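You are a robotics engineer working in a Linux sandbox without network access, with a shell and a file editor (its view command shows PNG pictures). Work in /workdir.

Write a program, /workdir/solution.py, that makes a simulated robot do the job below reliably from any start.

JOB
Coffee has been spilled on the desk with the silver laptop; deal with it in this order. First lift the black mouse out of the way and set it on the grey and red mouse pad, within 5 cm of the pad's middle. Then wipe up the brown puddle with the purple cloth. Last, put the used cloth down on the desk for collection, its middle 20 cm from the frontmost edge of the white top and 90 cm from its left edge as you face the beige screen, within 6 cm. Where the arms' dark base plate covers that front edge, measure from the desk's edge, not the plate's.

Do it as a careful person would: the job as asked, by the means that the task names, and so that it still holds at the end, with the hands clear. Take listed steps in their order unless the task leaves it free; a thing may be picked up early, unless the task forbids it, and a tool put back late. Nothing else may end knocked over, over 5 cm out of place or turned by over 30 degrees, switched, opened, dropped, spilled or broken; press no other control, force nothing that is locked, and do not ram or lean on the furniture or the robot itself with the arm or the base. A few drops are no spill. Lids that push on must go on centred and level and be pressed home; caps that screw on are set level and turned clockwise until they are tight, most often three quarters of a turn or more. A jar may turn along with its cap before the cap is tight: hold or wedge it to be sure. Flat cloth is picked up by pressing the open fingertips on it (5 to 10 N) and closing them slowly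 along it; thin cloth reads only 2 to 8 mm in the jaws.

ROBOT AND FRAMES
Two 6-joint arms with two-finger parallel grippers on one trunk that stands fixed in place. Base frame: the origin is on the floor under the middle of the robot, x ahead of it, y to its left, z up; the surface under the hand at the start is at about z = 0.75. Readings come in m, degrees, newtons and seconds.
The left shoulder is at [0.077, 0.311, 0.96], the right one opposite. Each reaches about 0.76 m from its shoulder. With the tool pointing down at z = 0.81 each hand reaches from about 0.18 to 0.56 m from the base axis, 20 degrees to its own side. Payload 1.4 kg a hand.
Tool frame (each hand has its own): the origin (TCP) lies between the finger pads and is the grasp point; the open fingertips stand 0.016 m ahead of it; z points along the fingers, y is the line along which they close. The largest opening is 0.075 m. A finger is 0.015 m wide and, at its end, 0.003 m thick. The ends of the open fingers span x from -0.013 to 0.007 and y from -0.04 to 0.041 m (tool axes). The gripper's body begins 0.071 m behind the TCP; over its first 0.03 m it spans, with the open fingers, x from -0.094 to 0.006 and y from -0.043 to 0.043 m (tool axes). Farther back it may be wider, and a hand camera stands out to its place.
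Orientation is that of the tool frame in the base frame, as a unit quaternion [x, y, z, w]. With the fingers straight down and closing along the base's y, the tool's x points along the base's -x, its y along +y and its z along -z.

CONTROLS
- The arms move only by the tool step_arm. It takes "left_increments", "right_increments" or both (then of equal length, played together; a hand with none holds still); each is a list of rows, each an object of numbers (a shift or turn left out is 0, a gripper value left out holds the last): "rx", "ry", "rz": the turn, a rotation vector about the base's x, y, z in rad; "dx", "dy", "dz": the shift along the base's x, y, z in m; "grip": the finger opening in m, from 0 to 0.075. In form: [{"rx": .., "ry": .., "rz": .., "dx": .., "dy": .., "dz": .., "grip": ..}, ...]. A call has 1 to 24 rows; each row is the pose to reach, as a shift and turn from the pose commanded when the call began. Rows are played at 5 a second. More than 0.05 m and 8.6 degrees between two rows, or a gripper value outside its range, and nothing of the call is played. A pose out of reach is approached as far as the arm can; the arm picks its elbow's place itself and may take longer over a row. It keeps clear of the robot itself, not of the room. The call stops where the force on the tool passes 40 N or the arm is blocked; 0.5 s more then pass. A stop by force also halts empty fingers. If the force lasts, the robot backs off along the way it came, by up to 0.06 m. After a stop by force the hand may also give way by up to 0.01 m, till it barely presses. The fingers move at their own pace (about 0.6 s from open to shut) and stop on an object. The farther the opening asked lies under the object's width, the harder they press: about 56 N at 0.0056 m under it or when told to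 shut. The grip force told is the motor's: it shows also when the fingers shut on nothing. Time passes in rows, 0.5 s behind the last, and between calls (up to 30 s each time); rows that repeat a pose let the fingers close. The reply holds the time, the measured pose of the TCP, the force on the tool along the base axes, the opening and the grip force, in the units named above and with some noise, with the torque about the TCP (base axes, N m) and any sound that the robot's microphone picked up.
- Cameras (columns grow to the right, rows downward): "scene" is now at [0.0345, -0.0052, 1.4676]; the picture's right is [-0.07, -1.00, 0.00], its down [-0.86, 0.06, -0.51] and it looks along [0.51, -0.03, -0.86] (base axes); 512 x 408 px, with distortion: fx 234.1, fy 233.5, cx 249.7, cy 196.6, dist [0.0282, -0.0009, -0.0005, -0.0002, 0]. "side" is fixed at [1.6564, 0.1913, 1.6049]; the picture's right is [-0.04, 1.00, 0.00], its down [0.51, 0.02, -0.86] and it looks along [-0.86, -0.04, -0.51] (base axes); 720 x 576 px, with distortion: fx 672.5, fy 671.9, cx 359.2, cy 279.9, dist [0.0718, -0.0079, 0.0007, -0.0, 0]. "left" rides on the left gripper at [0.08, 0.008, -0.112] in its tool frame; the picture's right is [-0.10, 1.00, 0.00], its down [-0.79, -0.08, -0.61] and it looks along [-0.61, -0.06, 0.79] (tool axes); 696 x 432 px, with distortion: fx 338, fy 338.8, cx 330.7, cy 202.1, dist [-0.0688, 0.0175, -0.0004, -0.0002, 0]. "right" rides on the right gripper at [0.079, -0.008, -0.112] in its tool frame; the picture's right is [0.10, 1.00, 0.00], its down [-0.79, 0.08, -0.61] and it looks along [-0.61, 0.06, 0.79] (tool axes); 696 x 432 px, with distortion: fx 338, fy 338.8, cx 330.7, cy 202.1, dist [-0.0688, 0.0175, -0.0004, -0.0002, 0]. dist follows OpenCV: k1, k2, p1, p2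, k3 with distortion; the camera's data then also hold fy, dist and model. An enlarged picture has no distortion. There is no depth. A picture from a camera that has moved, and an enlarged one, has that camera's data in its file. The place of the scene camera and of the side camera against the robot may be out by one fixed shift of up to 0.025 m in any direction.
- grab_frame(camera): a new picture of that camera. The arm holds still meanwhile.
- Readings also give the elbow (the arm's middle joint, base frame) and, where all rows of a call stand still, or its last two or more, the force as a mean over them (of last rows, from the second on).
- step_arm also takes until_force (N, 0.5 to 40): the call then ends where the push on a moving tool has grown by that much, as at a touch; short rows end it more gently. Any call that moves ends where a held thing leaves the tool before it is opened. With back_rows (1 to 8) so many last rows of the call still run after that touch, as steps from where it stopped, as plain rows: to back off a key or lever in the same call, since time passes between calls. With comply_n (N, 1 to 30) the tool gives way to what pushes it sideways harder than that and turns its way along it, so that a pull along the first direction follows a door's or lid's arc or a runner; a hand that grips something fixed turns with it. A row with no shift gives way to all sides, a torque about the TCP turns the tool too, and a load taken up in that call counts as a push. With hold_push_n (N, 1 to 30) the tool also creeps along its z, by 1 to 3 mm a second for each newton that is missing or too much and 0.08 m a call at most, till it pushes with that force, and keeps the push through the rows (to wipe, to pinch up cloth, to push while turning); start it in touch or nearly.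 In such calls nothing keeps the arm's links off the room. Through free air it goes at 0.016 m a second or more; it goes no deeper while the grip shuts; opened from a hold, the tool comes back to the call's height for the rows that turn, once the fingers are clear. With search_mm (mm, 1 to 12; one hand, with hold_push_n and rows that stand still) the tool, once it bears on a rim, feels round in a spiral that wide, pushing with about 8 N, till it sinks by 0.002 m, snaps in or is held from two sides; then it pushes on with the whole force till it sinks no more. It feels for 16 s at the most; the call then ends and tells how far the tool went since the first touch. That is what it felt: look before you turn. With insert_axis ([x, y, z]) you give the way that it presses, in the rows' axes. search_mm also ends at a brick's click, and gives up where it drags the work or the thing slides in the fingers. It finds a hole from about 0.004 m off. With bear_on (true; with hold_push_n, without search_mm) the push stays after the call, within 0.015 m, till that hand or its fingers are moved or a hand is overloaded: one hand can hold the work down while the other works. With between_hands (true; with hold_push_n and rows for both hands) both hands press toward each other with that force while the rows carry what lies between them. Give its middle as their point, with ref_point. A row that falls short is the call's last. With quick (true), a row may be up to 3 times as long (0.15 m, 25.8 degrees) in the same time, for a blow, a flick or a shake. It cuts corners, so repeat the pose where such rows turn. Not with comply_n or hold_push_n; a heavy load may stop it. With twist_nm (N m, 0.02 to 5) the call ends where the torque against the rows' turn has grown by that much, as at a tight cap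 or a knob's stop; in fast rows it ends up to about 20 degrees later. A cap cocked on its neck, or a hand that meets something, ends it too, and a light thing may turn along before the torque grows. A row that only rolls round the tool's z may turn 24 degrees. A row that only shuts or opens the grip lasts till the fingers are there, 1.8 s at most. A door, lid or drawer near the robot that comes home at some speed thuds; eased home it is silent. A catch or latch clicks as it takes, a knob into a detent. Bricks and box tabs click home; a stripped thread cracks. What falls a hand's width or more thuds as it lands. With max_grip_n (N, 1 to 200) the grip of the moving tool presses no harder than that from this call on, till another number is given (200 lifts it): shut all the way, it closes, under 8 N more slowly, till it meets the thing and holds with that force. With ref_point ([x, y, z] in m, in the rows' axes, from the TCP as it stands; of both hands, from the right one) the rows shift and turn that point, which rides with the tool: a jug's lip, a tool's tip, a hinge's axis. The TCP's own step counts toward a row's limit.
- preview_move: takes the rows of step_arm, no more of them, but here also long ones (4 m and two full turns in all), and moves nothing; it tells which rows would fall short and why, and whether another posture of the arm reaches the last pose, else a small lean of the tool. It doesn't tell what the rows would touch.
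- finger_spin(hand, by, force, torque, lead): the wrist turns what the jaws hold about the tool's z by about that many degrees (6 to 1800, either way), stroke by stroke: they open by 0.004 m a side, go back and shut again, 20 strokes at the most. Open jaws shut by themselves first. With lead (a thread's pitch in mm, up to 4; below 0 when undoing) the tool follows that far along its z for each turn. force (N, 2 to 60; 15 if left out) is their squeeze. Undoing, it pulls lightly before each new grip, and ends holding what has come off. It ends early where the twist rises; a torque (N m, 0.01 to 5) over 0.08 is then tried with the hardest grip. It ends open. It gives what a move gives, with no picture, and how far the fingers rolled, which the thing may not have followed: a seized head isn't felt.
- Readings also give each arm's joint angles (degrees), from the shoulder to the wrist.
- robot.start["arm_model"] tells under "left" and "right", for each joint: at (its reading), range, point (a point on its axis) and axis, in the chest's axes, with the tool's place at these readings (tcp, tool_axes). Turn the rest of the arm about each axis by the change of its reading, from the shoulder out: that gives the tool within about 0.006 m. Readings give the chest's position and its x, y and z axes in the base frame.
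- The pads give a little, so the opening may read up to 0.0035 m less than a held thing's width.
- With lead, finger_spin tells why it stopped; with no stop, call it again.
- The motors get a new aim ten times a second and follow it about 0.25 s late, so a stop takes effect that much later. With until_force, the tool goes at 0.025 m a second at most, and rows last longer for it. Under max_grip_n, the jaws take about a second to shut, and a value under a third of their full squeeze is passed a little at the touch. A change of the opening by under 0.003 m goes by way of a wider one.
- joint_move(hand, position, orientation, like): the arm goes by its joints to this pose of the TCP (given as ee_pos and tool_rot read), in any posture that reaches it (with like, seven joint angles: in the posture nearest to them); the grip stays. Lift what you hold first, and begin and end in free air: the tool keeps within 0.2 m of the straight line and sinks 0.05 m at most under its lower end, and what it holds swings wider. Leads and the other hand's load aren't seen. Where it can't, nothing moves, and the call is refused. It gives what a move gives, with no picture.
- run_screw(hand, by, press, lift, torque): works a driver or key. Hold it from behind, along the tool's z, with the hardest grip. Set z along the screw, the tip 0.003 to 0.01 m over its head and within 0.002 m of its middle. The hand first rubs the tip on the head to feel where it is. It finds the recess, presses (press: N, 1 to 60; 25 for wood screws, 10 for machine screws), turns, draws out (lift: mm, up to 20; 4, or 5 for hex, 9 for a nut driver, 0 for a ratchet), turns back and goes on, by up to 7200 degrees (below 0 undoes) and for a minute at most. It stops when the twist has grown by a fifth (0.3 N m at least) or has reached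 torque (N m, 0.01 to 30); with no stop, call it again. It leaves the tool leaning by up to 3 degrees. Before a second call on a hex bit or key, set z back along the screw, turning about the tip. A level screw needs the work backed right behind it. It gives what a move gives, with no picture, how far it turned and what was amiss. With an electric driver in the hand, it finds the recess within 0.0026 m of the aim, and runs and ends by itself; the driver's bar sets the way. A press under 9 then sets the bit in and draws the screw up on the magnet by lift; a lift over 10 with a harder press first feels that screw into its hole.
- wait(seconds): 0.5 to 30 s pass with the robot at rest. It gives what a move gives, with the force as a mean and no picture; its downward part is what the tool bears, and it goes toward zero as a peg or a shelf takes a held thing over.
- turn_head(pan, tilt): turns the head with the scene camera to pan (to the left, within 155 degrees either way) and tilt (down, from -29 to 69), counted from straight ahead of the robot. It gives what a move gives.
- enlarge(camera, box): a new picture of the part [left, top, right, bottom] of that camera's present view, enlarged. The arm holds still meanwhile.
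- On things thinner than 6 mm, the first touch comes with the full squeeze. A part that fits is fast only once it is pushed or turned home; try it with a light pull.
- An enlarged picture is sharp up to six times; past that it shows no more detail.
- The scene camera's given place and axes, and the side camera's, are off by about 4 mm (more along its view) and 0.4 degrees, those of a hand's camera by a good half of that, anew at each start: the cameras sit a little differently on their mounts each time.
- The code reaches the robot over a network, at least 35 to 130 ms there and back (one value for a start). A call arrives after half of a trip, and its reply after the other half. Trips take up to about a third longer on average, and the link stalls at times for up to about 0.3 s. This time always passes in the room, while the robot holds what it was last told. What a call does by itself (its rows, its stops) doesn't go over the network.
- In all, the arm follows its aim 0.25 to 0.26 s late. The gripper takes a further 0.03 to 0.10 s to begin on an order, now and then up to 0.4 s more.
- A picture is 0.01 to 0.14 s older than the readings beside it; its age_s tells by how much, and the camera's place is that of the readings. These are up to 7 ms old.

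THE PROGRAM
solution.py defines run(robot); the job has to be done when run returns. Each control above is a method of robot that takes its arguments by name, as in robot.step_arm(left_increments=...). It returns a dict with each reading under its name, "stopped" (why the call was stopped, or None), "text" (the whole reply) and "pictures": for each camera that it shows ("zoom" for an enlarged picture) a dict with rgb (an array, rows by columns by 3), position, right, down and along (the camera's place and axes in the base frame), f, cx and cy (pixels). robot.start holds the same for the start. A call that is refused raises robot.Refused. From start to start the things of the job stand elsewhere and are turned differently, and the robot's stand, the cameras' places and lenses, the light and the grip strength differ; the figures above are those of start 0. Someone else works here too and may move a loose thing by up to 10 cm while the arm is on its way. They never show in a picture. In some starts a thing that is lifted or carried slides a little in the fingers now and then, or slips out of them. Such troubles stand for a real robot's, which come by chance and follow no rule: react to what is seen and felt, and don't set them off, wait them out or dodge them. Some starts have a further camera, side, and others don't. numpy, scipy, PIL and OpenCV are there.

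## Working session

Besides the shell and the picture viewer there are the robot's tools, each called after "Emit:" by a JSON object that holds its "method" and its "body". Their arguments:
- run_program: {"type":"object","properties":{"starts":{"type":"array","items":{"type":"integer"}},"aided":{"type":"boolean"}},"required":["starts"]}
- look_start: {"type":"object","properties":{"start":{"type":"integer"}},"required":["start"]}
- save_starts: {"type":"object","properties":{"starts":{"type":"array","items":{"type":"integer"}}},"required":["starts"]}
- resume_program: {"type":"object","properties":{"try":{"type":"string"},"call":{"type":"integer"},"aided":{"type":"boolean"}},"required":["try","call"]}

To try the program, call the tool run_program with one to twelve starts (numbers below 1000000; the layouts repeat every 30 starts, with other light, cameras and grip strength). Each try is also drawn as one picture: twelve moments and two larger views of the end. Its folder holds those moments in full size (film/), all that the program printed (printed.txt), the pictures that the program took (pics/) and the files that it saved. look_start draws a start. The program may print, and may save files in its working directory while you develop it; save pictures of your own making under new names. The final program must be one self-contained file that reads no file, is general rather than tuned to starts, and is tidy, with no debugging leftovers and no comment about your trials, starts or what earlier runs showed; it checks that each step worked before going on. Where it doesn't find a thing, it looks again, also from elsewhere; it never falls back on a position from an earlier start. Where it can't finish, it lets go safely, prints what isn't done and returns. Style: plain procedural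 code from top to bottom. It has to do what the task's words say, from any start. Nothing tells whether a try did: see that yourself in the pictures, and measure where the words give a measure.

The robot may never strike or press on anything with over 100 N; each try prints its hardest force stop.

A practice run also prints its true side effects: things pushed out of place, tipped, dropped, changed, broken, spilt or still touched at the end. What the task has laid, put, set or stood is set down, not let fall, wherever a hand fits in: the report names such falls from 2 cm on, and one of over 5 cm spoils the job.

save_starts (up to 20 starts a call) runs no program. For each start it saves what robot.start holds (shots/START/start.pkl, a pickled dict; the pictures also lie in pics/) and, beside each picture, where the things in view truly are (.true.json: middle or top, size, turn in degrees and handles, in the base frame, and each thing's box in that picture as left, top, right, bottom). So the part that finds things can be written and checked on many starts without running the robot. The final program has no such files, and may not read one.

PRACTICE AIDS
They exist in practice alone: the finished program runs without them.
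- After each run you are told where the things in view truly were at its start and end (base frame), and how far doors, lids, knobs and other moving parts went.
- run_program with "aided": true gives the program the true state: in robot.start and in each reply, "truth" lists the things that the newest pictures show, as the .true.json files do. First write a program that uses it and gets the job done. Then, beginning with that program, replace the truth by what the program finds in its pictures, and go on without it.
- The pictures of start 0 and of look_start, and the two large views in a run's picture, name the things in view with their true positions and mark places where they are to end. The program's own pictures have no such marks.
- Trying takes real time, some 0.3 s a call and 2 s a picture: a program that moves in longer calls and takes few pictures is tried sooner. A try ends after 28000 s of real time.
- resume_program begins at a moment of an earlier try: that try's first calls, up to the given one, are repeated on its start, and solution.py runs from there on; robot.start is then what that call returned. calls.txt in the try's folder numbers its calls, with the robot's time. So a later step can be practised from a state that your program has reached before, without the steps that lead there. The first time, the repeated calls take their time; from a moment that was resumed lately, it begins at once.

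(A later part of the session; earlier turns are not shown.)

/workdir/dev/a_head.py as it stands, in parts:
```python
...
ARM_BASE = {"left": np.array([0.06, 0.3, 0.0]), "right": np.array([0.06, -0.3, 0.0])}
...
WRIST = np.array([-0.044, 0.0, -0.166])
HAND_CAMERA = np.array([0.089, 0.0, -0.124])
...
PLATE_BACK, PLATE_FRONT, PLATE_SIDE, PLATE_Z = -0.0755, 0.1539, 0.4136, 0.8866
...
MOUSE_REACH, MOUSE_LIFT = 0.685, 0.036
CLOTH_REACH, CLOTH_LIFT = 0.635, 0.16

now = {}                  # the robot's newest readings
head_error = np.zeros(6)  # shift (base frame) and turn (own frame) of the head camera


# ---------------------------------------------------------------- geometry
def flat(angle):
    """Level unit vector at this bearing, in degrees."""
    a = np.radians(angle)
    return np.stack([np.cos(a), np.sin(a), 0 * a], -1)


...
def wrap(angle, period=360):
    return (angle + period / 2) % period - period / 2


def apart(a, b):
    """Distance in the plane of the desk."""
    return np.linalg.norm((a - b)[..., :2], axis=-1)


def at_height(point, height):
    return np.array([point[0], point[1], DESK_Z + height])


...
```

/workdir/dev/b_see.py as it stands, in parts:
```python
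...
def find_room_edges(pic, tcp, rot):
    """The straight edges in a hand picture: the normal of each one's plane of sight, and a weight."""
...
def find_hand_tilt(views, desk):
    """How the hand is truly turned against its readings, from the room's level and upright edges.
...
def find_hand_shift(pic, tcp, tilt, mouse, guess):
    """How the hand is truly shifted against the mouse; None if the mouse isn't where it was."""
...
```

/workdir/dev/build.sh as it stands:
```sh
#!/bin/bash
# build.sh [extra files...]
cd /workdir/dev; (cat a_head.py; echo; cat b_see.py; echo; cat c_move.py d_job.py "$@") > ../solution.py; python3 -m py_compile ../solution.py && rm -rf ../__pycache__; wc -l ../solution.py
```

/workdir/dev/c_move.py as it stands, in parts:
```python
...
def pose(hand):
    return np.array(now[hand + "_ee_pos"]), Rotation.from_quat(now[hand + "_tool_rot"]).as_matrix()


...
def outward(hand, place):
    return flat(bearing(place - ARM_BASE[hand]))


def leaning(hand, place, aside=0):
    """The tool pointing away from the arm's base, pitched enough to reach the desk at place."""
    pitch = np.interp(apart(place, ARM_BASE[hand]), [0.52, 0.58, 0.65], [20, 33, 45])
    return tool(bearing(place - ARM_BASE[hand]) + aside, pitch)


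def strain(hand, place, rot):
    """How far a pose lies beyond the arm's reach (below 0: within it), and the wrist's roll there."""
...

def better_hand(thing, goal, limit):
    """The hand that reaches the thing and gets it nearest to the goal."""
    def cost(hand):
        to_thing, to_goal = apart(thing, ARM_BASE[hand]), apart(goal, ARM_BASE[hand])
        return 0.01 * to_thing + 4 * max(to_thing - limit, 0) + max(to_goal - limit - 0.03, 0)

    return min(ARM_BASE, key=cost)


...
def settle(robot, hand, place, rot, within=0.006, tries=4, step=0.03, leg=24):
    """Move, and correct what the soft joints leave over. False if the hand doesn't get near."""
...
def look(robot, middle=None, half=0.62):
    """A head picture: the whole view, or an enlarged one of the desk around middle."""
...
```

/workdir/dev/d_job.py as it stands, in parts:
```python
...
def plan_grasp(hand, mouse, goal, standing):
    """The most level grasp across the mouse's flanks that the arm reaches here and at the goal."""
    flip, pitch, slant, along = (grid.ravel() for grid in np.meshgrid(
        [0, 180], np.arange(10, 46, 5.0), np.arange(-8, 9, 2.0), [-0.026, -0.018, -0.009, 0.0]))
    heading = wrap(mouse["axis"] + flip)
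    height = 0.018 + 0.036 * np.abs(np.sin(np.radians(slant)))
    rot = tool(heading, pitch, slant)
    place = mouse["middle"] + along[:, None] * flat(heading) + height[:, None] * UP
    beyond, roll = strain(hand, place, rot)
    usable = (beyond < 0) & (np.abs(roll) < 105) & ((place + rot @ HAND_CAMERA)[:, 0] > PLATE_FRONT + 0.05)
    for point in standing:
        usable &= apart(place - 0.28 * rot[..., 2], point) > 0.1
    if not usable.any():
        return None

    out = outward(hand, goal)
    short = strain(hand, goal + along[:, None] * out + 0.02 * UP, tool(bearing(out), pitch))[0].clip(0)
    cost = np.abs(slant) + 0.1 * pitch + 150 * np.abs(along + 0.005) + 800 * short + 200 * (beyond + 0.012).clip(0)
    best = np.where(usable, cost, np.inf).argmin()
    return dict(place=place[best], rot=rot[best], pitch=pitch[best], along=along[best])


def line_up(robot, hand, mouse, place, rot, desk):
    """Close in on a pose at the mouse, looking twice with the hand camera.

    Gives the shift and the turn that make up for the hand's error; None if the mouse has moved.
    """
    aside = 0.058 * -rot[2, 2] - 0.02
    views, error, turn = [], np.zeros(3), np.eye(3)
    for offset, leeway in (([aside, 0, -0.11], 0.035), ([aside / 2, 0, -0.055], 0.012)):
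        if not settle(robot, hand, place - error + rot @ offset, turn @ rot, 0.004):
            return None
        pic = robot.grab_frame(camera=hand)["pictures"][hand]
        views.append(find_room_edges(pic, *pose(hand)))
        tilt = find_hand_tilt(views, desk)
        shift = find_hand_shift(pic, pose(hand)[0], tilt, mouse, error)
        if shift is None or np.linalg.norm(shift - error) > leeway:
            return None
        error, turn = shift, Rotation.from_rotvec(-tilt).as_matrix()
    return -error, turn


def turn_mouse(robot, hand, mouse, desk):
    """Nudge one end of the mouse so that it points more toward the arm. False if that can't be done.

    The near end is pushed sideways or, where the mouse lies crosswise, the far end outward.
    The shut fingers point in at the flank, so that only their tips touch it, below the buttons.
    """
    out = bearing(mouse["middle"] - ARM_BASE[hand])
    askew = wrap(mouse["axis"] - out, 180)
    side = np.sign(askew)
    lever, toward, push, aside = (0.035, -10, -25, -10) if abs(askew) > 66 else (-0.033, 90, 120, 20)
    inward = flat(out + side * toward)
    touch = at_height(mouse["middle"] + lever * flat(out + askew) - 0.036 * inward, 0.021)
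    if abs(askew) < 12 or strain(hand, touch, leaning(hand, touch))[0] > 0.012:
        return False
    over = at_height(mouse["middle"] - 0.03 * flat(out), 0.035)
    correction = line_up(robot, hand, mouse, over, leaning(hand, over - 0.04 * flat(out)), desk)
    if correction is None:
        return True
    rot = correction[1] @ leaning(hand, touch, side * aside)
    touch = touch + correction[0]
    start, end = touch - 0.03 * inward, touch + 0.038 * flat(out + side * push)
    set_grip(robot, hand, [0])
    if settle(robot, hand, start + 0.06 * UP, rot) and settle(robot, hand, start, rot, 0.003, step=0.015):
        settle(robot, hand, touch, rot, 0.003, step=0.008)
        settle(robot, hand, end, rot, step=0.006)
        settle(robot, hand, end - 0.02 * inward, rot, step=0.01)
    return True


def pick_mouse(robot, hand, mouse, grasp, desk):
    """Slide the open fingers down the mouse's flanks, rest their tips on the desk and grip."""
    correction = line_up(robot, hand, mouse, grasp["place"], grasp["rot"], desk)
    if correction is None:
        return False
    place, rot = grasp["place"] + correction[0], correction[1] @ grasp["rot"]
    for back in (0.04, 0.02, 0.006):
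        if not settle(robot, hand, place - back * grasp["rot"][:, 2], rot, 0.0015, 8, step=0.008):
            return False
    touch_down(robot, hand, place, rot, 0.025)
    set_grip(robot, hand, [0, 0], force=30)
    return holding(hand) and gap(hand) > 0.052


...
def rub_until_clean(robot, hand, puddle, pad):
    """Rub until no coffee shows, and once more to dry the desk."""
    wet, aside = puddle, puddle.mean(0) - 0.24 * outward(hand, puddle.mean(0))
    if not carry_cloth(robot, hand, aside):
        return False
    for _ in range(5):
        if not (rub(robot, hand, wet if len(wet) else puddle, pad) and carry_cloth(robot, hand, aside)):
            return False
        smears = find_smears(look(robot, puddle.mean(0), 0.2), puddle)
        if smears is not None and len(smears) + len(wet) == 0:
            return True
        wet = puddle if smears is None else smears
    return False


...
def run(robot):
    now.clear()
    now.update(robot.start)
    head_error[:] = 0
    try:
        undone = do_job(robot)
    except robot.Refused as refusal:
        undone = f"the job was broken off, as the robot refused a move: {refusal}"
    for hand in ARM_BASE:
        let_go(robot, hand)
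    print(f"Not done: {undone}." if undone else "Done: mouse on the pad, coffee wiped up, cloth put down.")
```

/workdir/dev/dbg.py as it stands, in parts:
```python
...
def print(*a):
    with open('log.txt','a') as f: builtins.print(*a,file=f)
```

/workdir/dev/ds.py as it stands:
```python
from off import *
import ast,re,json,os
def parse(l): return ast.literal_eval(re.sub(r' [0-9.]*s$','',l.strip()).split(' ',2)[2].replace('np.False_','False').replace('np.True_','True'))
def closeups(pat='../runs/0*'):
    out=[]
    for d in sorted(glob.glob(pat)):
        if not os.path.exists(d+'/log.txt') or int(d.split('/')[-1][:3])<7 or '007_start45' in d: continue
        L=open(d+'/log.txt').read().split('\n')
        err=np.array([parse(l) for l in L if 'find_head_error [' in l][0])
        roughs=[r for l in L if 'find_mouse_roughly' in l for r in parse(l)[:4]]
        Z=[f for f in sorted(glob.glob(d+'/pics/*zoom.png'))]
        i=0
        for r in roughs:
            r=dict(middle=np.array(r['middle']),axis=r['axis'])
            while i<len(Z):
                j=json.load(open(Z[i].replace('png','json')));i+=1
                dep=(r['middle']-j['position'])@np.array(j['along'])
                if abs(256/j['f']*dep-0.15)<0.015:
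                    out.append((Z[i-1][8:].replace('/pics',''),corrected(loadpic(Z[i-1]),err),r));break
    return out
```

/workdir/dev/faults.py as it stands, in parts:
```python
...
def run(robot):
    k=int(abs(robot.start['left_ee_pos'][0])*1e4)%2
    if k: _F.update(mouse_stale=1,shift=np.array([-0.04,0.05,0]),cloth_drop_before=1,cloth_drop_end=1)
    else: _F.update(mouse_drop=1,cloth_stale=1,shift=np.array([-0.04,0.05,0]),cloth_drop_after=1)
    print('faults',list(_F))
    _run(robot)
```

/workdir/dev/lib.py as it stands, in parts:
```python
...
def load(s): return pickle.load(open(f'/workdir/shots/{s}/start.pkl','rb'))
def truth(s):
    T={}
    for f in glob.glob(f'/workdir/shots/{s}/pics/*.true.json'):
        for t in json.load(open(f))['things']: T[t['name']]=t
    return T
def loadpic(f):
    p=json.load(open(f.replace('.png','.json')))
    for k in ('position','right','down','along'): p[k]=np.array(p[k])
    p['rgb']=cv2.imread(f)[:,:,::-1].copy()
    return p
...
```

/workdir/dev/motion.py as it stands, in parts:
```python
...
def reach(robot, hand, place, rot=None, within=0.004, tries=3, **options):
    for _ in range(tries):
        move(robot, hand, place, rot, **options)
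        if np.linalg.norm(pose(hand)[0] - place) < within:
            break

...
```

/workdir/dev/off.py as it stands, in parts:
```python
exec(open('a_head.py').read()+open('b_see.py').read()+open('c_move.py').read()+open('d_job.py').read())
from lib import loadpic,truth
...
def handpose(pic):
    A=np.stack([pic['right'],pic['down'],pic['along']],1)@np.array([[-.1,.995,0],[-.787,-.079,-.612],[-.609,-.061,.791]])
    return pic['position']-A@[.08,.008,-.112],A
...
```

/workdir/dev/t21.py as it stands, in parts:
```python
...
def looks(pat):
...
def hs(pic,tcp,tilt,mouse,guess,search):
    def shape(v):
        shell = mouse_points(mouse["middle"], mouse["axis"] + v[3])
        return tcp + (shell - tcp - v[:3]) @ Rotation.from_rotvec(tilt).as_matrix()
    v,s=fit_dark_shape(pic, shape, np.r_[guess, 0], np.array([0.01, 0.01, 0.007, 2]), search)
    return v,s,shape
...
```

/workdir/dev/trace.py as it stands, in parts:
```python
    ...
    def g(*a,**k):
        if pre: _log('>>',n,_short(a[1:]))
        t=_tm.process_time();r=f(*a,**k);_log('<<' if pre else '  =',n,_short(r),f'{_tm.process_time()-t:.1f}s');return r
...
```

View /tmp/m.png

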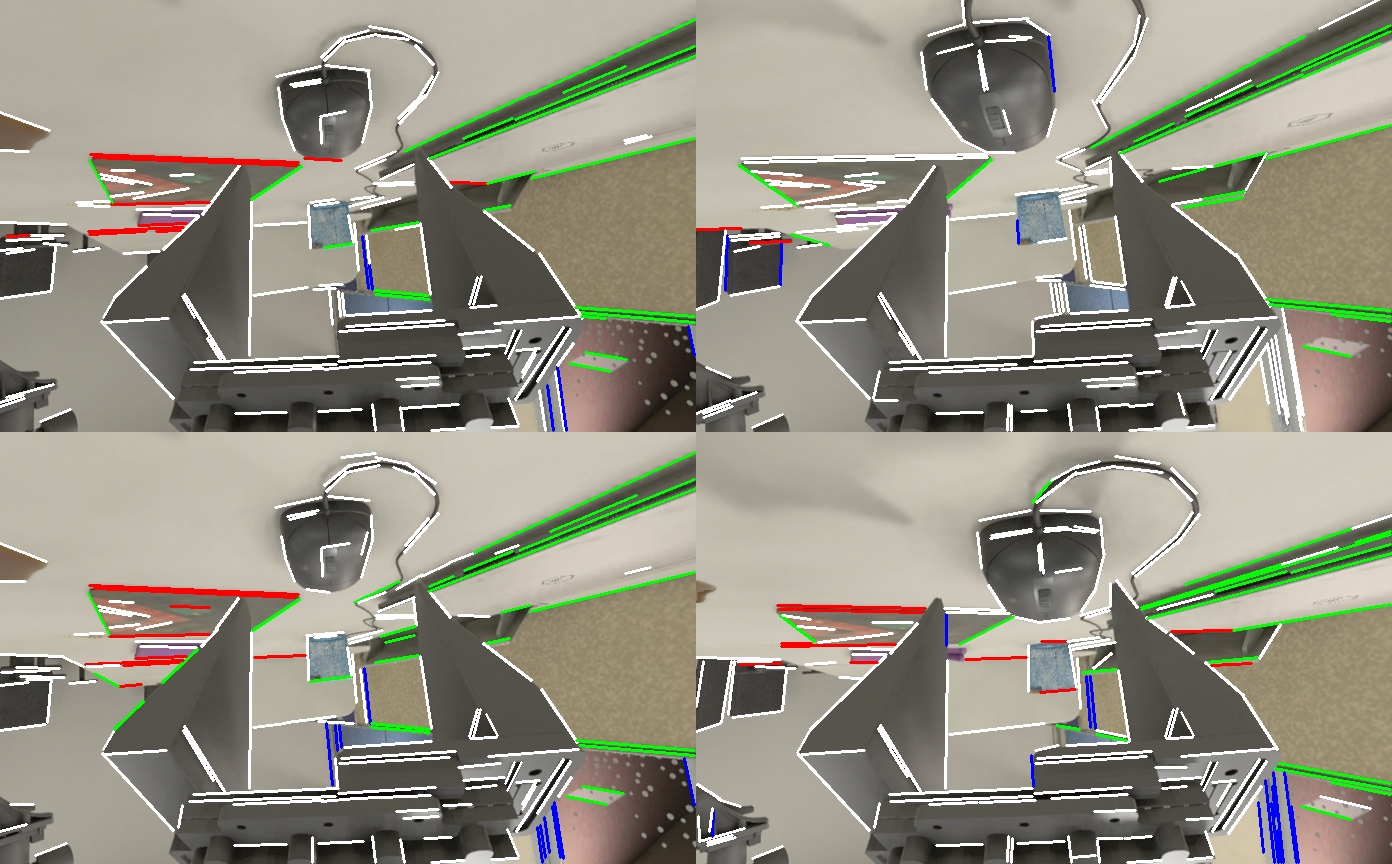

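```bash
cd /workdir; awk '/>> pick_mouse/{f=1} /<< pick_mouse/{f=0;print ""} f' runs/014_start62/log.txt | cut -c1-170 | grep -v room_edges | head -48; python3 - <<'E'
import json
for l in open('runs/014_start62/arm.jsonl').readlines()[:34]:
    j=json.loads(l)
    if j['p'][0]>.55: print(j['n'],j['p'],j['q'])
for n in ('023','025','037','051'):
    j=json.load(open(f'runs/014_start62/pics/{n}_left.json'));print(n,j['age_s'],j['position'],j['along'])
E
sed -n 20,30p runs/014_start62/calls.txt | cut -c1-200
```

```text
>> pick_mouse ['left', {'middle': [0.6552, 0.2216, 0.75], 'axis': 117.9355, 'score': 0.9444}, {'place': [0.651, 0.2295, 0.768], 'pitch': 45.0, 'along': -0.009}, {'axis': 
    23.9 l n=23 p=[0.605 0.317 0.838] e=[-3.   5.4  6.6] lat=-0.1 er=0.7 tilt=45 F=[-11.4, -3.8, 1.0] gap=0.0749 gf=0.1  
    24.7 l n=1 p=[0.608 0.312 0.831] e=[0.1 1.1 0.2] lat=0.6 er=0.5 tilt=45 F=[-13.3, -3.4, 0.0] gap=0.0749 gf=0.1  
  = find_hand_tilt [0.0266, -0.0112, 0.0824] 0.0s
  = hand_fit [[-0.0069, 0.0022, 0.0025, -0.342], 0.8611]
  = find_hand_shift [-0.0069, 0.0022, 0.0025] 0.1s
    26.2 l n=3 p=[0.634 0.267 0.795] e=[-2.4 -1.5 -2. ] lat=-2.7 er=0.5 tilt=46 F=[-10.9, -0.8, 1.6] gap=0.0749 gf=0.1  
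  = find_hand_tilt [0.0375, -0.0301, 0.084] 0.0s
  = hand_fit [[0.0071, 0.016, 0.029, -0.0092], 0.4722]
  = find_hand_shift None 0.1s

>> pick_mouse ['left', {'middle': [0.6552, 0.2216, 0.75], 'axis': 117.9799, 'score': 0.9444}, {'place': [0.651, 0.2295, 0.768], 'pitch': 45.0, 'along': -0.009}, {'axis': 
    39.8 l n=23 p=[0.601 0.314 0.836] e=[-7.   3.2  4.8] lat=-4.7 er=1.4 tilt=44 F=[1.2, -0.6, 0.6] gap=0.0749 gf=0.1  
    40.7 l n=1 p=[0.609 0.312 0.829] e=[ 1.1  0.3 -1.6] lat=1.1 er=0.1 tilt=45 F=[-7.5, -1.5, 0.1] gap=0.0749 gf=0.1  
  = find_hand_tilt [0.0253, -0.0102, 0.0834] 0.0s
  = hand_fit [[-0.0069, 0.003, 0.0029, 0.6775], 0.8681]
  = find_hand_shift [-0.0069, 0.003, 0.0029] 0.1s
    42.1 l n=3 p=[0.634 0.267 0.792] e=[-1.6 -0.  -5.1] lat=-1.4 er=0.4 tilt=46 F=[4.1, 0.5, -0.1] gap=0.0749 gf=0.0  
  = find_hand_tilt [0.037, -0.0352, 0.0815] 0.0s
  = hand_fit [[0.0026, -0.0017, 0.0112, 0.1789], 0.125]
  = find_hand_shift None 0.1s

>> pick_mouse ['left', {'middle': [0.655, 0.2215, 0.75], 'axis': 117.975, 'score': 0.9444}, {'place': [0.6508, 0.2294, 0.768], 'pitch': 45.0, 'along': -0.009}, {'axis': -
    55.6 l n=23 p=[0.602 0.312 0.835] e=[-4.8  0.7  3.8] lat=-3.9 er=1.2 tilt=44 F=[-10.8, -4.2, -1.2] gap=0.0749 gf=0.1  
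    56.4 l n=1 p=[0.608 0.311 0.831] e=[ 0.4 -0.1  0.4] lat=0.3 er=0.2 tilt=45 F=[-4.0, -0.7, -0.1] gap=0.0749 gf=0.0  
  = find_hand_tilt [0.0265, -0.0114, 0.0836] 0.0s
  = hand_fit [[-0.0071, 0.0022, 0.0028, 0.0399], 0.8472]
  = find_hand_shift [-0.0071, 0.0022, 0.0028] 0.1s
    57.9 l n=3 p=[0.633 0.269 0.791] e=[-3.1  1.  -5.9] lat=-2.4 er=0.6 tilt=46 F=[-7.9, -1.9, 1.2] gap=0.0749 gf=0.1  
    58.8 l n=1 p=[0.638 0.268 0.797] e=[2.1 0.1 0.2] lat=1.9 er=1.2 tilt=46 F=[5.4, 0.8, -1.1] gap=0.0749 gf=0.0  
    59.6 l n=1 p=[0.632 0.268 0.796] e=[-3.6 -0.1 -0.6] lat=-3.4 er=0.4 tilt=46 F=[8.5, 1.6, -0.9] gap=0.0749 gf=0.0  
  = find_hand_tilt [0.0301, -0.0112, 0.0871] 0.0s
  = hand_fit [[-0.0113, 0.0006, 0.0017, -0.1648], 0.8125]
  = find_hand_shift [-0.0113, 0.0006, 0.0017] 0.1s
    61.3 l n=3 p=[0.636 0.251 0.797] e=[-12.7  -2.8   2.1] lat=-12.8 er=0.4 tilt=47 F=[8.0, 1.9, -1.2] gap=0.0749 gf=0.0  
    62.8 l n=4 p=[0.64  0.24  0.788] e=[-15.6  -1.2   8. ] lat=-15.0 er=0.6 tilt=47 F=[-12.6, -1.6, 1.9] gap=0.0749 gf=0.0  
    64.1 l n=3 p=[0.644 0.241 0.782] e=[-11.9  -0.7   2.1] lat=-11.2 er=0.9 tilt=46 F=[-11.0, -0.9, 1.6] gap=0.0749 gf=0.0  
    65.1 l n=2 p=[0.64  0.241 0.778] e=[-15.   -0.7  -2.9] lat=-14.0 er=0.3 tilt=46 F=[7.9, 1.1, -0.8] gap=0.0749 gf=0.0  
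    66.3 l n=3 p=[0.642 0.234 0.775] e=[-18.    1.8   4.9] lat=-16.0 er=0.3 tilt=46 F=[-2.3, 0.7, 2.4] gap=0.0749 gf=0.1  
    67.6 l n=3 p=[0.642 0.231 0.768] e=[-18.4  -1.8  -2.6] lat=-17.6 er=0.2 tilt=46 F=[1.2, 1.3, 0.9] gap=0.0749 gf=0.1  
>> touch_down ['left', [0.6621, 0.2288, 0.7663], 'rot', 0.025]
    68.4 l n=1 p=[0.642 0.228 0.764] e=[-20.4  -1.2   1.8] lat=-19.3 er=0.4 tilt=46 F=[-0.7, 0.8, 1.8] gap=0.0749 gf=0.0  
    69.2 l n=1 p=[0.642 0.228 0.763] e=[-20.3  -1.    4.9] lat=-19.2 er=0.3 tilt=46 F=[0.4, 0.2, 3.9] gap=0.0744 gf=0.0  
<< touch_down None 0.0s
    70.7 l n=2 p=[0.643 0.228 0.762]  tilt=47 F=[-11.3, -1.7, 3.7] gap=0.0613 gf=29.8  

>> pick_mouse ['left', {'middle': [0.5959, 0.1304, 0.75], 'axis': 119.5756, 'score': 0.9306}, {'place': [0.5915, 0.1382, 0.768], 'pitch': 40.0, 'along': -0.009}, {'axis':
    96.0 l n=22 p=[0.54  0.219 0.84 ] e=[-7.4  3.1  3.9] lat=-4.9 er=1.2 tilt=40 F=[-3.1, 0.6, 1.2] gap=0.0745 gf=0.1  
23 [0.6046, 0.3168, 0.8375] [-10.4, 57.3, 0.0, 56.8, 48.8, 48.0, -65.4]
1 [0.6077, 0.3125, 0.8311] [-10.0, 58.5, 0.0, 56.1, 48.2, 47.5, -65.8]
3 [0.6338, 0.2668, 0.7949] [-5.3, 73.9, 0.0, 34.4, 55.7, 46.3, -65.0]
5 [0.614, 0.2639, 0.8753] [-5.2, 62.6, 0.0, 38.3, 63.3, 46.3, -64.9]
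23 [0.6006, 0.3145, 0.8357] [-10.1, 56.3, 0.0, 58.9, 47.6, 48.5, -64.3]
1 [0.6087, 0.3116, 0.8293] [-9.8, 58.6, 0.0, 56.4, 47.5, 47.8, -65.1]
3 [0.6345, 0.2674, 0.7915] [-5.3, 73.9, 0.0, 35.2, 54.7, 46.6, -65.2]
5 [0.615, 0.2643, 0.8801] [-5.2, 62.6, 0.0, 37.3, 64.1, 46.4, -65.1]
23 [0.6025, 0.3119, 0.8347] [-9.8, 57.0, 0.0, 58.0, 48.0, 48.5, -64.3]
1 [0.6077, 0.3111, 0.8313] [-9.8, 58.2, 0.0, 56.8, 47.5, 47.8, -65.1]
3 [0.633, 0.2691, 0.7908] [-5.5, 74.1, 0.0, 34.9, 55.3, 46.3, -65.2]
1 [0.6382, 0.2682, 0.7969] [-5.4, 72.5, 0.0, 37.1, 52.6, 46.3, -64.9]
1 [0.6325, 0.268, 0.7961] [-5.5, 72.7, 0.0, 36.6, 54.6, 46.2, -65.1]
3 [0.6361, 0.251, 0.7966] [-3.8, 72.5, 0.0, 37.3, 52.4, 46.2, -63.3]
4 [0.6399, 0.2401, 0.7884] [-2.6, 73.5, 0.0, 37.3, 50.1, 46.7, -61.9]
3 [0.6436, 0.2406, 0.7825] [-2.5, 74.4, 0.0, 36.8, 48.7, 47.2, -60.9]
2 [0.6405, 0.2406, 0.7775] [-2.5, 74.7, 0.0, 37.0, 49.1, 47.2, -61.5]
3 [0.6421, 0.2344, 0.7754] [-1.9, 75.1, 0.0, 36.9, 48.2, 47.1, -60.6]
3 [0.6417, 0.2308, 0.7679] [-1.6, 76.2, 0.0, 36.4, 47.8, 47.1, -60.2]
1 [0.6417, 0.2276, 0.7637] [-1.3, 76.8, 0.0, 36.1, 47.4, 47.2, -59.8]
1 [0.6418, 0.2278, 0.7626] [-1.3, 76.7, 0.0, 36.7, 46.8, 47.2, -59.8]
2 [0.6427, 0.228, 0.7621] [-1.3, 76.5, 0.0, 37.2, 46.0, 47.0, -59.7]
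3 [0.6396, 0.2278, 0.764] [-1.3, 76.2, 0.0, 37.3, 47.0, 47.0, -59.7]
2 [0.635, 0.2295, 0.7779] [-1.4, 75.6, 0.0, 34.7, 51.9, 47.4, -59.7]
2 [0.6418, 0.2279, 0.791] [-1.2, 73.8, 0.0, 36.0, 50.1, 47.4, -60.0]
5 [0.6048, 0.1424, 0.7814] [8.2, 60.9, 0.0, 64.8, 27.0, 51.3, -48.5]
2 [0.6056, 0.1419, 0.7837] [8.2, 60.3, 0.0, 65.6, 26.1, 51.3, -48.3]
2 [0.6137, 0.1401, 0.819] [8.3, 58.6, 0.0, 60.8, 31.7, 51.3, -48.4]
023 0.055 [0.5515, 0.4359, 0.8533] [0.4047, -0.906, -0.1241]
025 0.048 [0.5872, 0.3946, 0.8136] [0.3292, -0.9377, -0.1111]
037 0.029 [0.5875, 0.3953, 0.81] [0.3277, -0.9381, -0.1126]
051 0.052 [0.5861, 0.3955, 0.8159] [0.3301, -0.9378, -0.1074]
20 26.2 s step_arm
21 26.3 s grab_frame
22 28.1 s step_arm
23 33.2 s step_arm
24 33.3 s enlarge
25 33.8 s enlarge
26 34.2 s enlarge
27 39.8 s step_arm
28 40.7 s step_arm
29 40.8 s grab_frame
30 42.1 s step_arm
```

```bash
cd /workdir; for d in runs/009_* runs/01[0-4]_*; do [ -f $d/log.txt ] && awk -v d=$d '/>> pick_mouse/{f=1;p=$0} f&&/find_hand_shift/{s=$0} f&&/find_hand_tilt/{t=$0} f&&/>> touch_down/{match(last,/lat=[-0-9.]*/);l=substr(last,RSTART+4,RLENGTH-4); if (l>2.5||l<-2.5) print d,l,s,t;n++;f=0} {last=$0} /<< pick_mouse/{f=0}' $d/log.txt; done | awk '{if ($2+0>2.5||$2+0<-2.5) print}' | cut -c1-200; cd dev; cat > t23.py <<'E'
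from t21 import *
D=[]
for n,m,desk,F in looks('../runs/01[1-4]_*'):
    if len(F)<2: continue
    t=[np.degrees(find_hand_tilt([find_room_edges(p,*handpose(p))],desk)) for p in map(loadpic,F)]
    if np.abs(t[0]-t[1]).max()>1.0: print(n,*t)
for f in ('025','037'):
    n,m,desk,F=looks('../runs/014_start62')[0]
    hp=loadpic(f'../runs/014_start62/pics/{f}_left.png');tcp,R=handpose(hp);t=find_hand_tilt([find_room_edges(hp,tcp,R)],desk)
    r=max((hs(hp,tcp,t,m,np.array([x,y,z]),.3) for x in(0,.01) for y in (-.01,0,.01) for z in (0,.015,.03)),key=lambda r:r[1]);print(f,r[0][:3]*1000,r[1])
E
python3 t23.py; python3 -c "
import pickle;m=pickle.load(open('/workdir/shots/2/start.pkl','rb'))['arm_model']['left'];print(m)"
```

```text
runs/011_start32 -11.1   = find_hand_shift [-0.0055, -0.0045, 0.0003] 0.1s   = find_hand_tilt [0.0298, -0.0104, 0.0811] 0.0s
runs/011_start77 3.8   = find_hand_shift [-0.0049, -0.0045, 0.0034] 0.1s   = find_hand_tilt [0.0145, -0.0215, -0.0175] 0.0s
runs/012_start95 5.0   = find_hand_shift [-0.0106, -0.0003, 0.0002] 0.0s   = find_hand_tilt [-0.0682, -0.0119, 0.0135] 0.0s
runs/014_start62 -17.6   = find_hand_shift [-0.0113, 0.0006, 0.0017] 0.1s   = find_hand_tilt [0.0301, -0.0112, 0.0871] 0.0s
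011_start32 [ 1.5 -0.5  5.1] [ 2.1 -4.2  5.2]
012_start125 [-3.7 -0.5  1.7] [-3.7  0.1  0.5]
012_start78 [ 0.9  1.2 -2.9] [ 1.3  7.6 -0.6]
013_start105 [-0.1 -3.3  1. ] [-0.4 -2.7  0. ]
013_start184 [ 2.6 -1.  -0.7] [ 0.9 -2.8 -0.9]
014_start62 [ 1.5 -0.6  4.7] [ 2.  -5.   4.9]
014_start62 [ 1.4 -0.6  4.8] [ 2.  -5.   4.8]
014_start71 [-6.3  4.2  3.1] [-5.8  2.3  2.7]
025 [ 9.6  2.7 27.8] 0.8541666666666666
037 [ 9.4  2.  26.8] 0.8263888888888888
{'at': [-33.82, 24.39, 0.0, 83.18, 71.88, 90.49, -33.55], 'range': [[-148.0, 173.0], [-88.0, 118.0], [0.0, 0.0], [2.0, 175.0], [-88.0, 88.0], [2.0, 178.0], [-118.0, 118.0]], 'point': [[0.06, 0.3, -0.0409], [0.0766, 0.3111, 0.0], [0.0766, 0.3111, 0.0], [0.1672, 0.3718, 0.2404], [0.3763, 0.5119, 0.2237], [0.4097, 0.5343, 0.1501], [0.377, 0.5127, 0.1144]], 'axis': [[0.0, 0.0, -1.0], [-0.5565, 0.8308, 0.0], [0.0, 0.0, 0.0], [-0.5565, 0.8308, 0.0], [-0.5565, 0.8308, 0.0], [0.8308, 0.5565, 0.0096], [-0.0032, -0.0125, 0.9999]], 'slides': [False, False, False, False, False, False, False], 'tcp': [0.3334, 0.5141, -0.0168], 'tool_axes': [[-1.0, -0.0047, -0.0032], [-0.0047, 0.9999, 0.0125], [0.0032, 0.0125, -0.9999]]}
```

```bash
cd /workdir/dev; grep -h '>> pick_cloth' ../runs/014_start{62,72,63,76}/log.txt | cut -c1-80; python3 - <<'E'
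def sub(f,*pairs):
    s=open(f).read()
    for a,b in pairs:
        assert s.count(a)==1,(f,a,s.count(a)); s=s.replace(a,b)
    open(f,'w').write(s)
sub('a_head.py',('''head_error = np.zeros(6)  # shift (base frame) and turn (own frame) of the head camera
''','''head_error = np.zeros(6)  # shift (base frame) and turn (own frame) of the head camera
hand_error = {}           # shift and turn (base frame) of each hand against its readings
'''),('''CLOTH_REACH, CLOTH_LIFT = 0.635, 0.16
''','''CLOTH_REACH, CLOTH_LIFT = 0.635, 0.16
LEAST_REACH = 0.30
'''))
sub('c_move.py',('''        return 0.01 * to_thing + 4 * max(to_thing - limit, 0) + max(to_goal - limit - 0.03, 0)
''','''        out_of_reach = max(to_thing - limit, LEAST_REACH - to_thing, 0)
        return 0.01 * to_thing + 4 * out_of_reach + max(to_goal - limit - 0.03, 0)
'''),('''def better_hand(''','''def trued(hand, place, rot):
    """The pose to command for the hand to be truly at this one, by its last measured error."""
    shift, tilt = hand_error.get(hand, np.zeros((2, 3)))
    return place - shift, Rotation.from_rotvec(-tilt).as_matrix() @ rot


def off_side(hand, place, rot):
    """How far beside a pose, along the line of its jaws, the hand would stay for lack of reach."""
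    place, rot = trued(hand, place, rot)
    return strain(hand, place, rot)[0] * np.abs((outward(hand, place + rot @ WRIST) * rot[..., 1]).sum(-1))


def better_hand('''))
s=open('d_job.py').read()
a=s.index('def line_up'); b=s.index('def turn_mouse')
s=s[:a]+'''def line_up(robot, hand, mouse, place, rot, desk):
    """Close in on a pose at the mouse, and measure the hand's error twice with its camera.

    False if the mouse has moved or the two looks disagree.
    """
    aside = 0.058 * -rot[2, 2] - 0.02
    views, hand_error[hand] = [], np.zeros((2, 3))
    for offset, step, leeway in (([aside, 0, -0.11], 0.03, 0.035), ([aside / 2, 0, -0.055], 0.01, 0.012)):
        if not settle(robot, hand, *trued(hand, place + rot @ offset, rot), 0.004, step=step):
            return False
        pic = robot.grab_frame(camera=hand)["pictures"][hand]
        views.append(find_room_edges(pic, *pose(hand)))
        guess, tilt = hand_error[hand][0], find_hand_tilt(views, desk)
        shift = find_hand_shift(pic, pose(hand)[0], tilt, mouse, guess)
        if shift is None or np.linalg.norm(shift - guess) > leeway:
            return False
        hand_error[hand] = shift, tilt
    return True


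'''+s[b:]
open('d_job.py','w').write(s)
sub('d_job.py',('''    usable = (beyond < 0) & (np.abs(roll) < 105) & ((place + rot @ HAND_CAMERA)[:, 0] > PLATE_FRONT + 0.05)
''','''    usable = (beyond < 0) & (off_side(hand, place, rot) < 0.002) & (np.abs(roll) < 105)
    usable &= (place + rot @ HAND_CAMERA)[:, 0] > PLATE_FRONT + 0.05
'''),('''    correction = line_up(robot, hand, mouse, over, leaning(hand, over - 0.04 * flat(out)), desk)
    if correction is None:
        return True
    rot = correction[1] @ leaning(hand, touch, side * aside)
    touch = touch + correction[0]
''','''    if not line_up(robot, hand, mouse, over, leaning(hand, over - 0.04 * flat(out)), desk):
        return True
    touch, rot = trued(hand, touch, leaning(hand, touch, side * aside))
'''),('''    correction = line_up(robot, hand, mouse, grasp["place"], grasp["rot"], desk)
    if correction is None:
        return False
    place, rot = grasp["place"] + correction[0], correction[1] @ grasp["rot"]
''','''    place, rot = grasp["place"], grasp["rot"]
    if not line_up(robot, hand, mouse, place, rot, desk) or off_side(hand, place, rot) > 0.005:
        return False
    place, rot = trued(hand, place, rot)
'''),('''    head_error[:] = 0
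''','''    head_error[:] = 0
    hand_error.clear()
'''))
E
cat > t24.py <<'E'
from ds import *
E={}
for d in sorted(glob.glob('../runs/01[0-4]_*')+glob.glob('../runs/009_*')):
    if not os.path.exists(d+'/log.txt'): continue
    L=open(d+'/log.txt').read().split('\n')
    t=[parse(l) for l in L if 'find_hand_tilt [' in l][-1];s=[parse(l) for l in L if 'find_hand_shift [' in l][-1]
    E[int(d.split('start')[1])%30]=np.array([s,t])
f=lambda g:None if g is None else (int(g['pitch']),int(g['along']*1000),round(np.degrees(np.arcsin(g['rot'][2,1]))))
for s in sorted(E):
    T=truth(s);mm=at_height(T['mouse']['centre'],0);pm=at_height(T['mouse pad']['centre'],0);mouse=dict(middle=mm,axis=wrap(T['mouse']['yaw']+90))
    hand_error.clear();g0=plan_grasp('left',mouse,pm,[]);hand_error['left']=E[s]
    print(s,f(g0),None if g0 is None else round(off_side('left',g0['place'],g0['rot'])*1000,1),f(plan_grasp('left',mouse,pm,[])))
E
python3 t24.py
```

```text
>> pick_cloth ['right', {'middle': [0.5821, -0.2828, 0.75]}]
>> pick_cloth ['right', {'middle': [0.6222, -0.3328, 0.75]}]
>> pick_cloth ['left', {'middle': [0.3959, 0.1322, 0.75]}]
>> pick_cloth ['right', {'middle': [0.5867, -0.3357, 0.75]}]
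>> pick_cloth ['right', {'middle': [0.627, -0.3857, 0.75]}]
>> pick_cloth ['left', {'middle': [0.4021, 0.0636, 0.75]}]
>> pick_cloth ['right', {'middle': [0.6233, -0.3331, 0.75]}]
>> pick_cloth ['right', {'middle': [0.2768, -0.0428, 0.75]}]
>> pick_cloth ['right', {'middle': [0.27, -0.0344, 0.75]}]
>> pick_cloth ['right', {'middle': [0.6318, -0.283, 0.75]}]
>> pick_cloth ['right', {'middle': [0.6719, -0.3331, 0.75]}]
>> pick_cloth ['left', {'middle': [0.4529, 0.1242, 0.75]}]
0 (45, -26, 0) -13.7 (45, -26, 0)
1 (45, -26, 0) -53.8 (45, -26, 0)
2 (45, -9, 0) 21.1 (45, -9, 6)
3 (40, -9, 0) -8.7 (40, -9, 0)
4 None None None
5 None None None
6 (45, -9, -2) -7.8 (45, -9, -2)
7 (45, -26, 0) -11.1 (45, -26, 0)
8 (45, -9, 0) -6.8 (45, -9, 0)
9 (40, -9, 0) 3.1 (45, -9, 0)
10 (40, -9, 0) -48.2 (40, -9, 0)
11 (35, -9, 0) -98.5 (35, -9, 0)
12 (45, -9, 0) -42.3 (45, -9, 0)
13 (35, -9, 0) -12.0 (35, -9, 0)
14 (40, -9, 0) -138.7 (40, -9, 0)
15 (30, -9, 8) 14.3 None
16 (45, -26, 0) -22.5 (45, -26, 0)
17 (40, 0, -4) 6.7 (40, 0, -6)
18 (45, -9, 0) -30.1 (45, -9, 0)
19 (45, -26, -2) -14.3 (45, -26, -2)
```

```bash
cd /workdir/dev; grep -h 'out of reach' ../runs/014_start{62,72}/log.txt | cut -c1-100 | sed -n '1p;2p;13p'; python3 - <<'E'
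s=open('d_job.py').read()
a='''    wet, aside = puddle, puddle.mean(0) - 0.24 * outward(hand, puddle.mean(0))
'''
b='''    wet, middle = puddle, puddle.mean(0)
    aside = ARM_BASE[hand] + max(apart(middle, ARM_BASE[hand]) - 0.24, 0.2) * outward(hand, middle)
'''
assert a in s
s=s.replace(a,b).replace('look(robot, puddle.mean(0), 0.2)','look(robot, middle, 0.2)')
open('d_job.py','w').write(s)
s=open('faults.py').read().replace('cloth_drop_after=1)','cloth_drop_after=1,cloth_drop_end=1)');open('faults.py','w').write(s)
E
./build.sh trace.py faults.py
```

```text
    211.9 l n=7 p=[0.236 0.214 0.918] e=[ 32.3 -18.    8.1] lat=-2.5 er=1.4 tilt=21 F=[3.4, 0.0, 0.9
    212.7 l n=2 p=[0.236 0.214 0.918] e=[ 32.2 -18.    8.1] lat=-2.5 er=1.4 tilt=21 F=[3.0, -0.3, 0.
    171.8 l n=8 p=[0.226 0.197 0.917] e=[ 7.7 -8.2  6.6] lat=-3.1 er=1.3 tilt=21 F=[1.7, -3.0, 0.3] 
1116 ../solution.py
```

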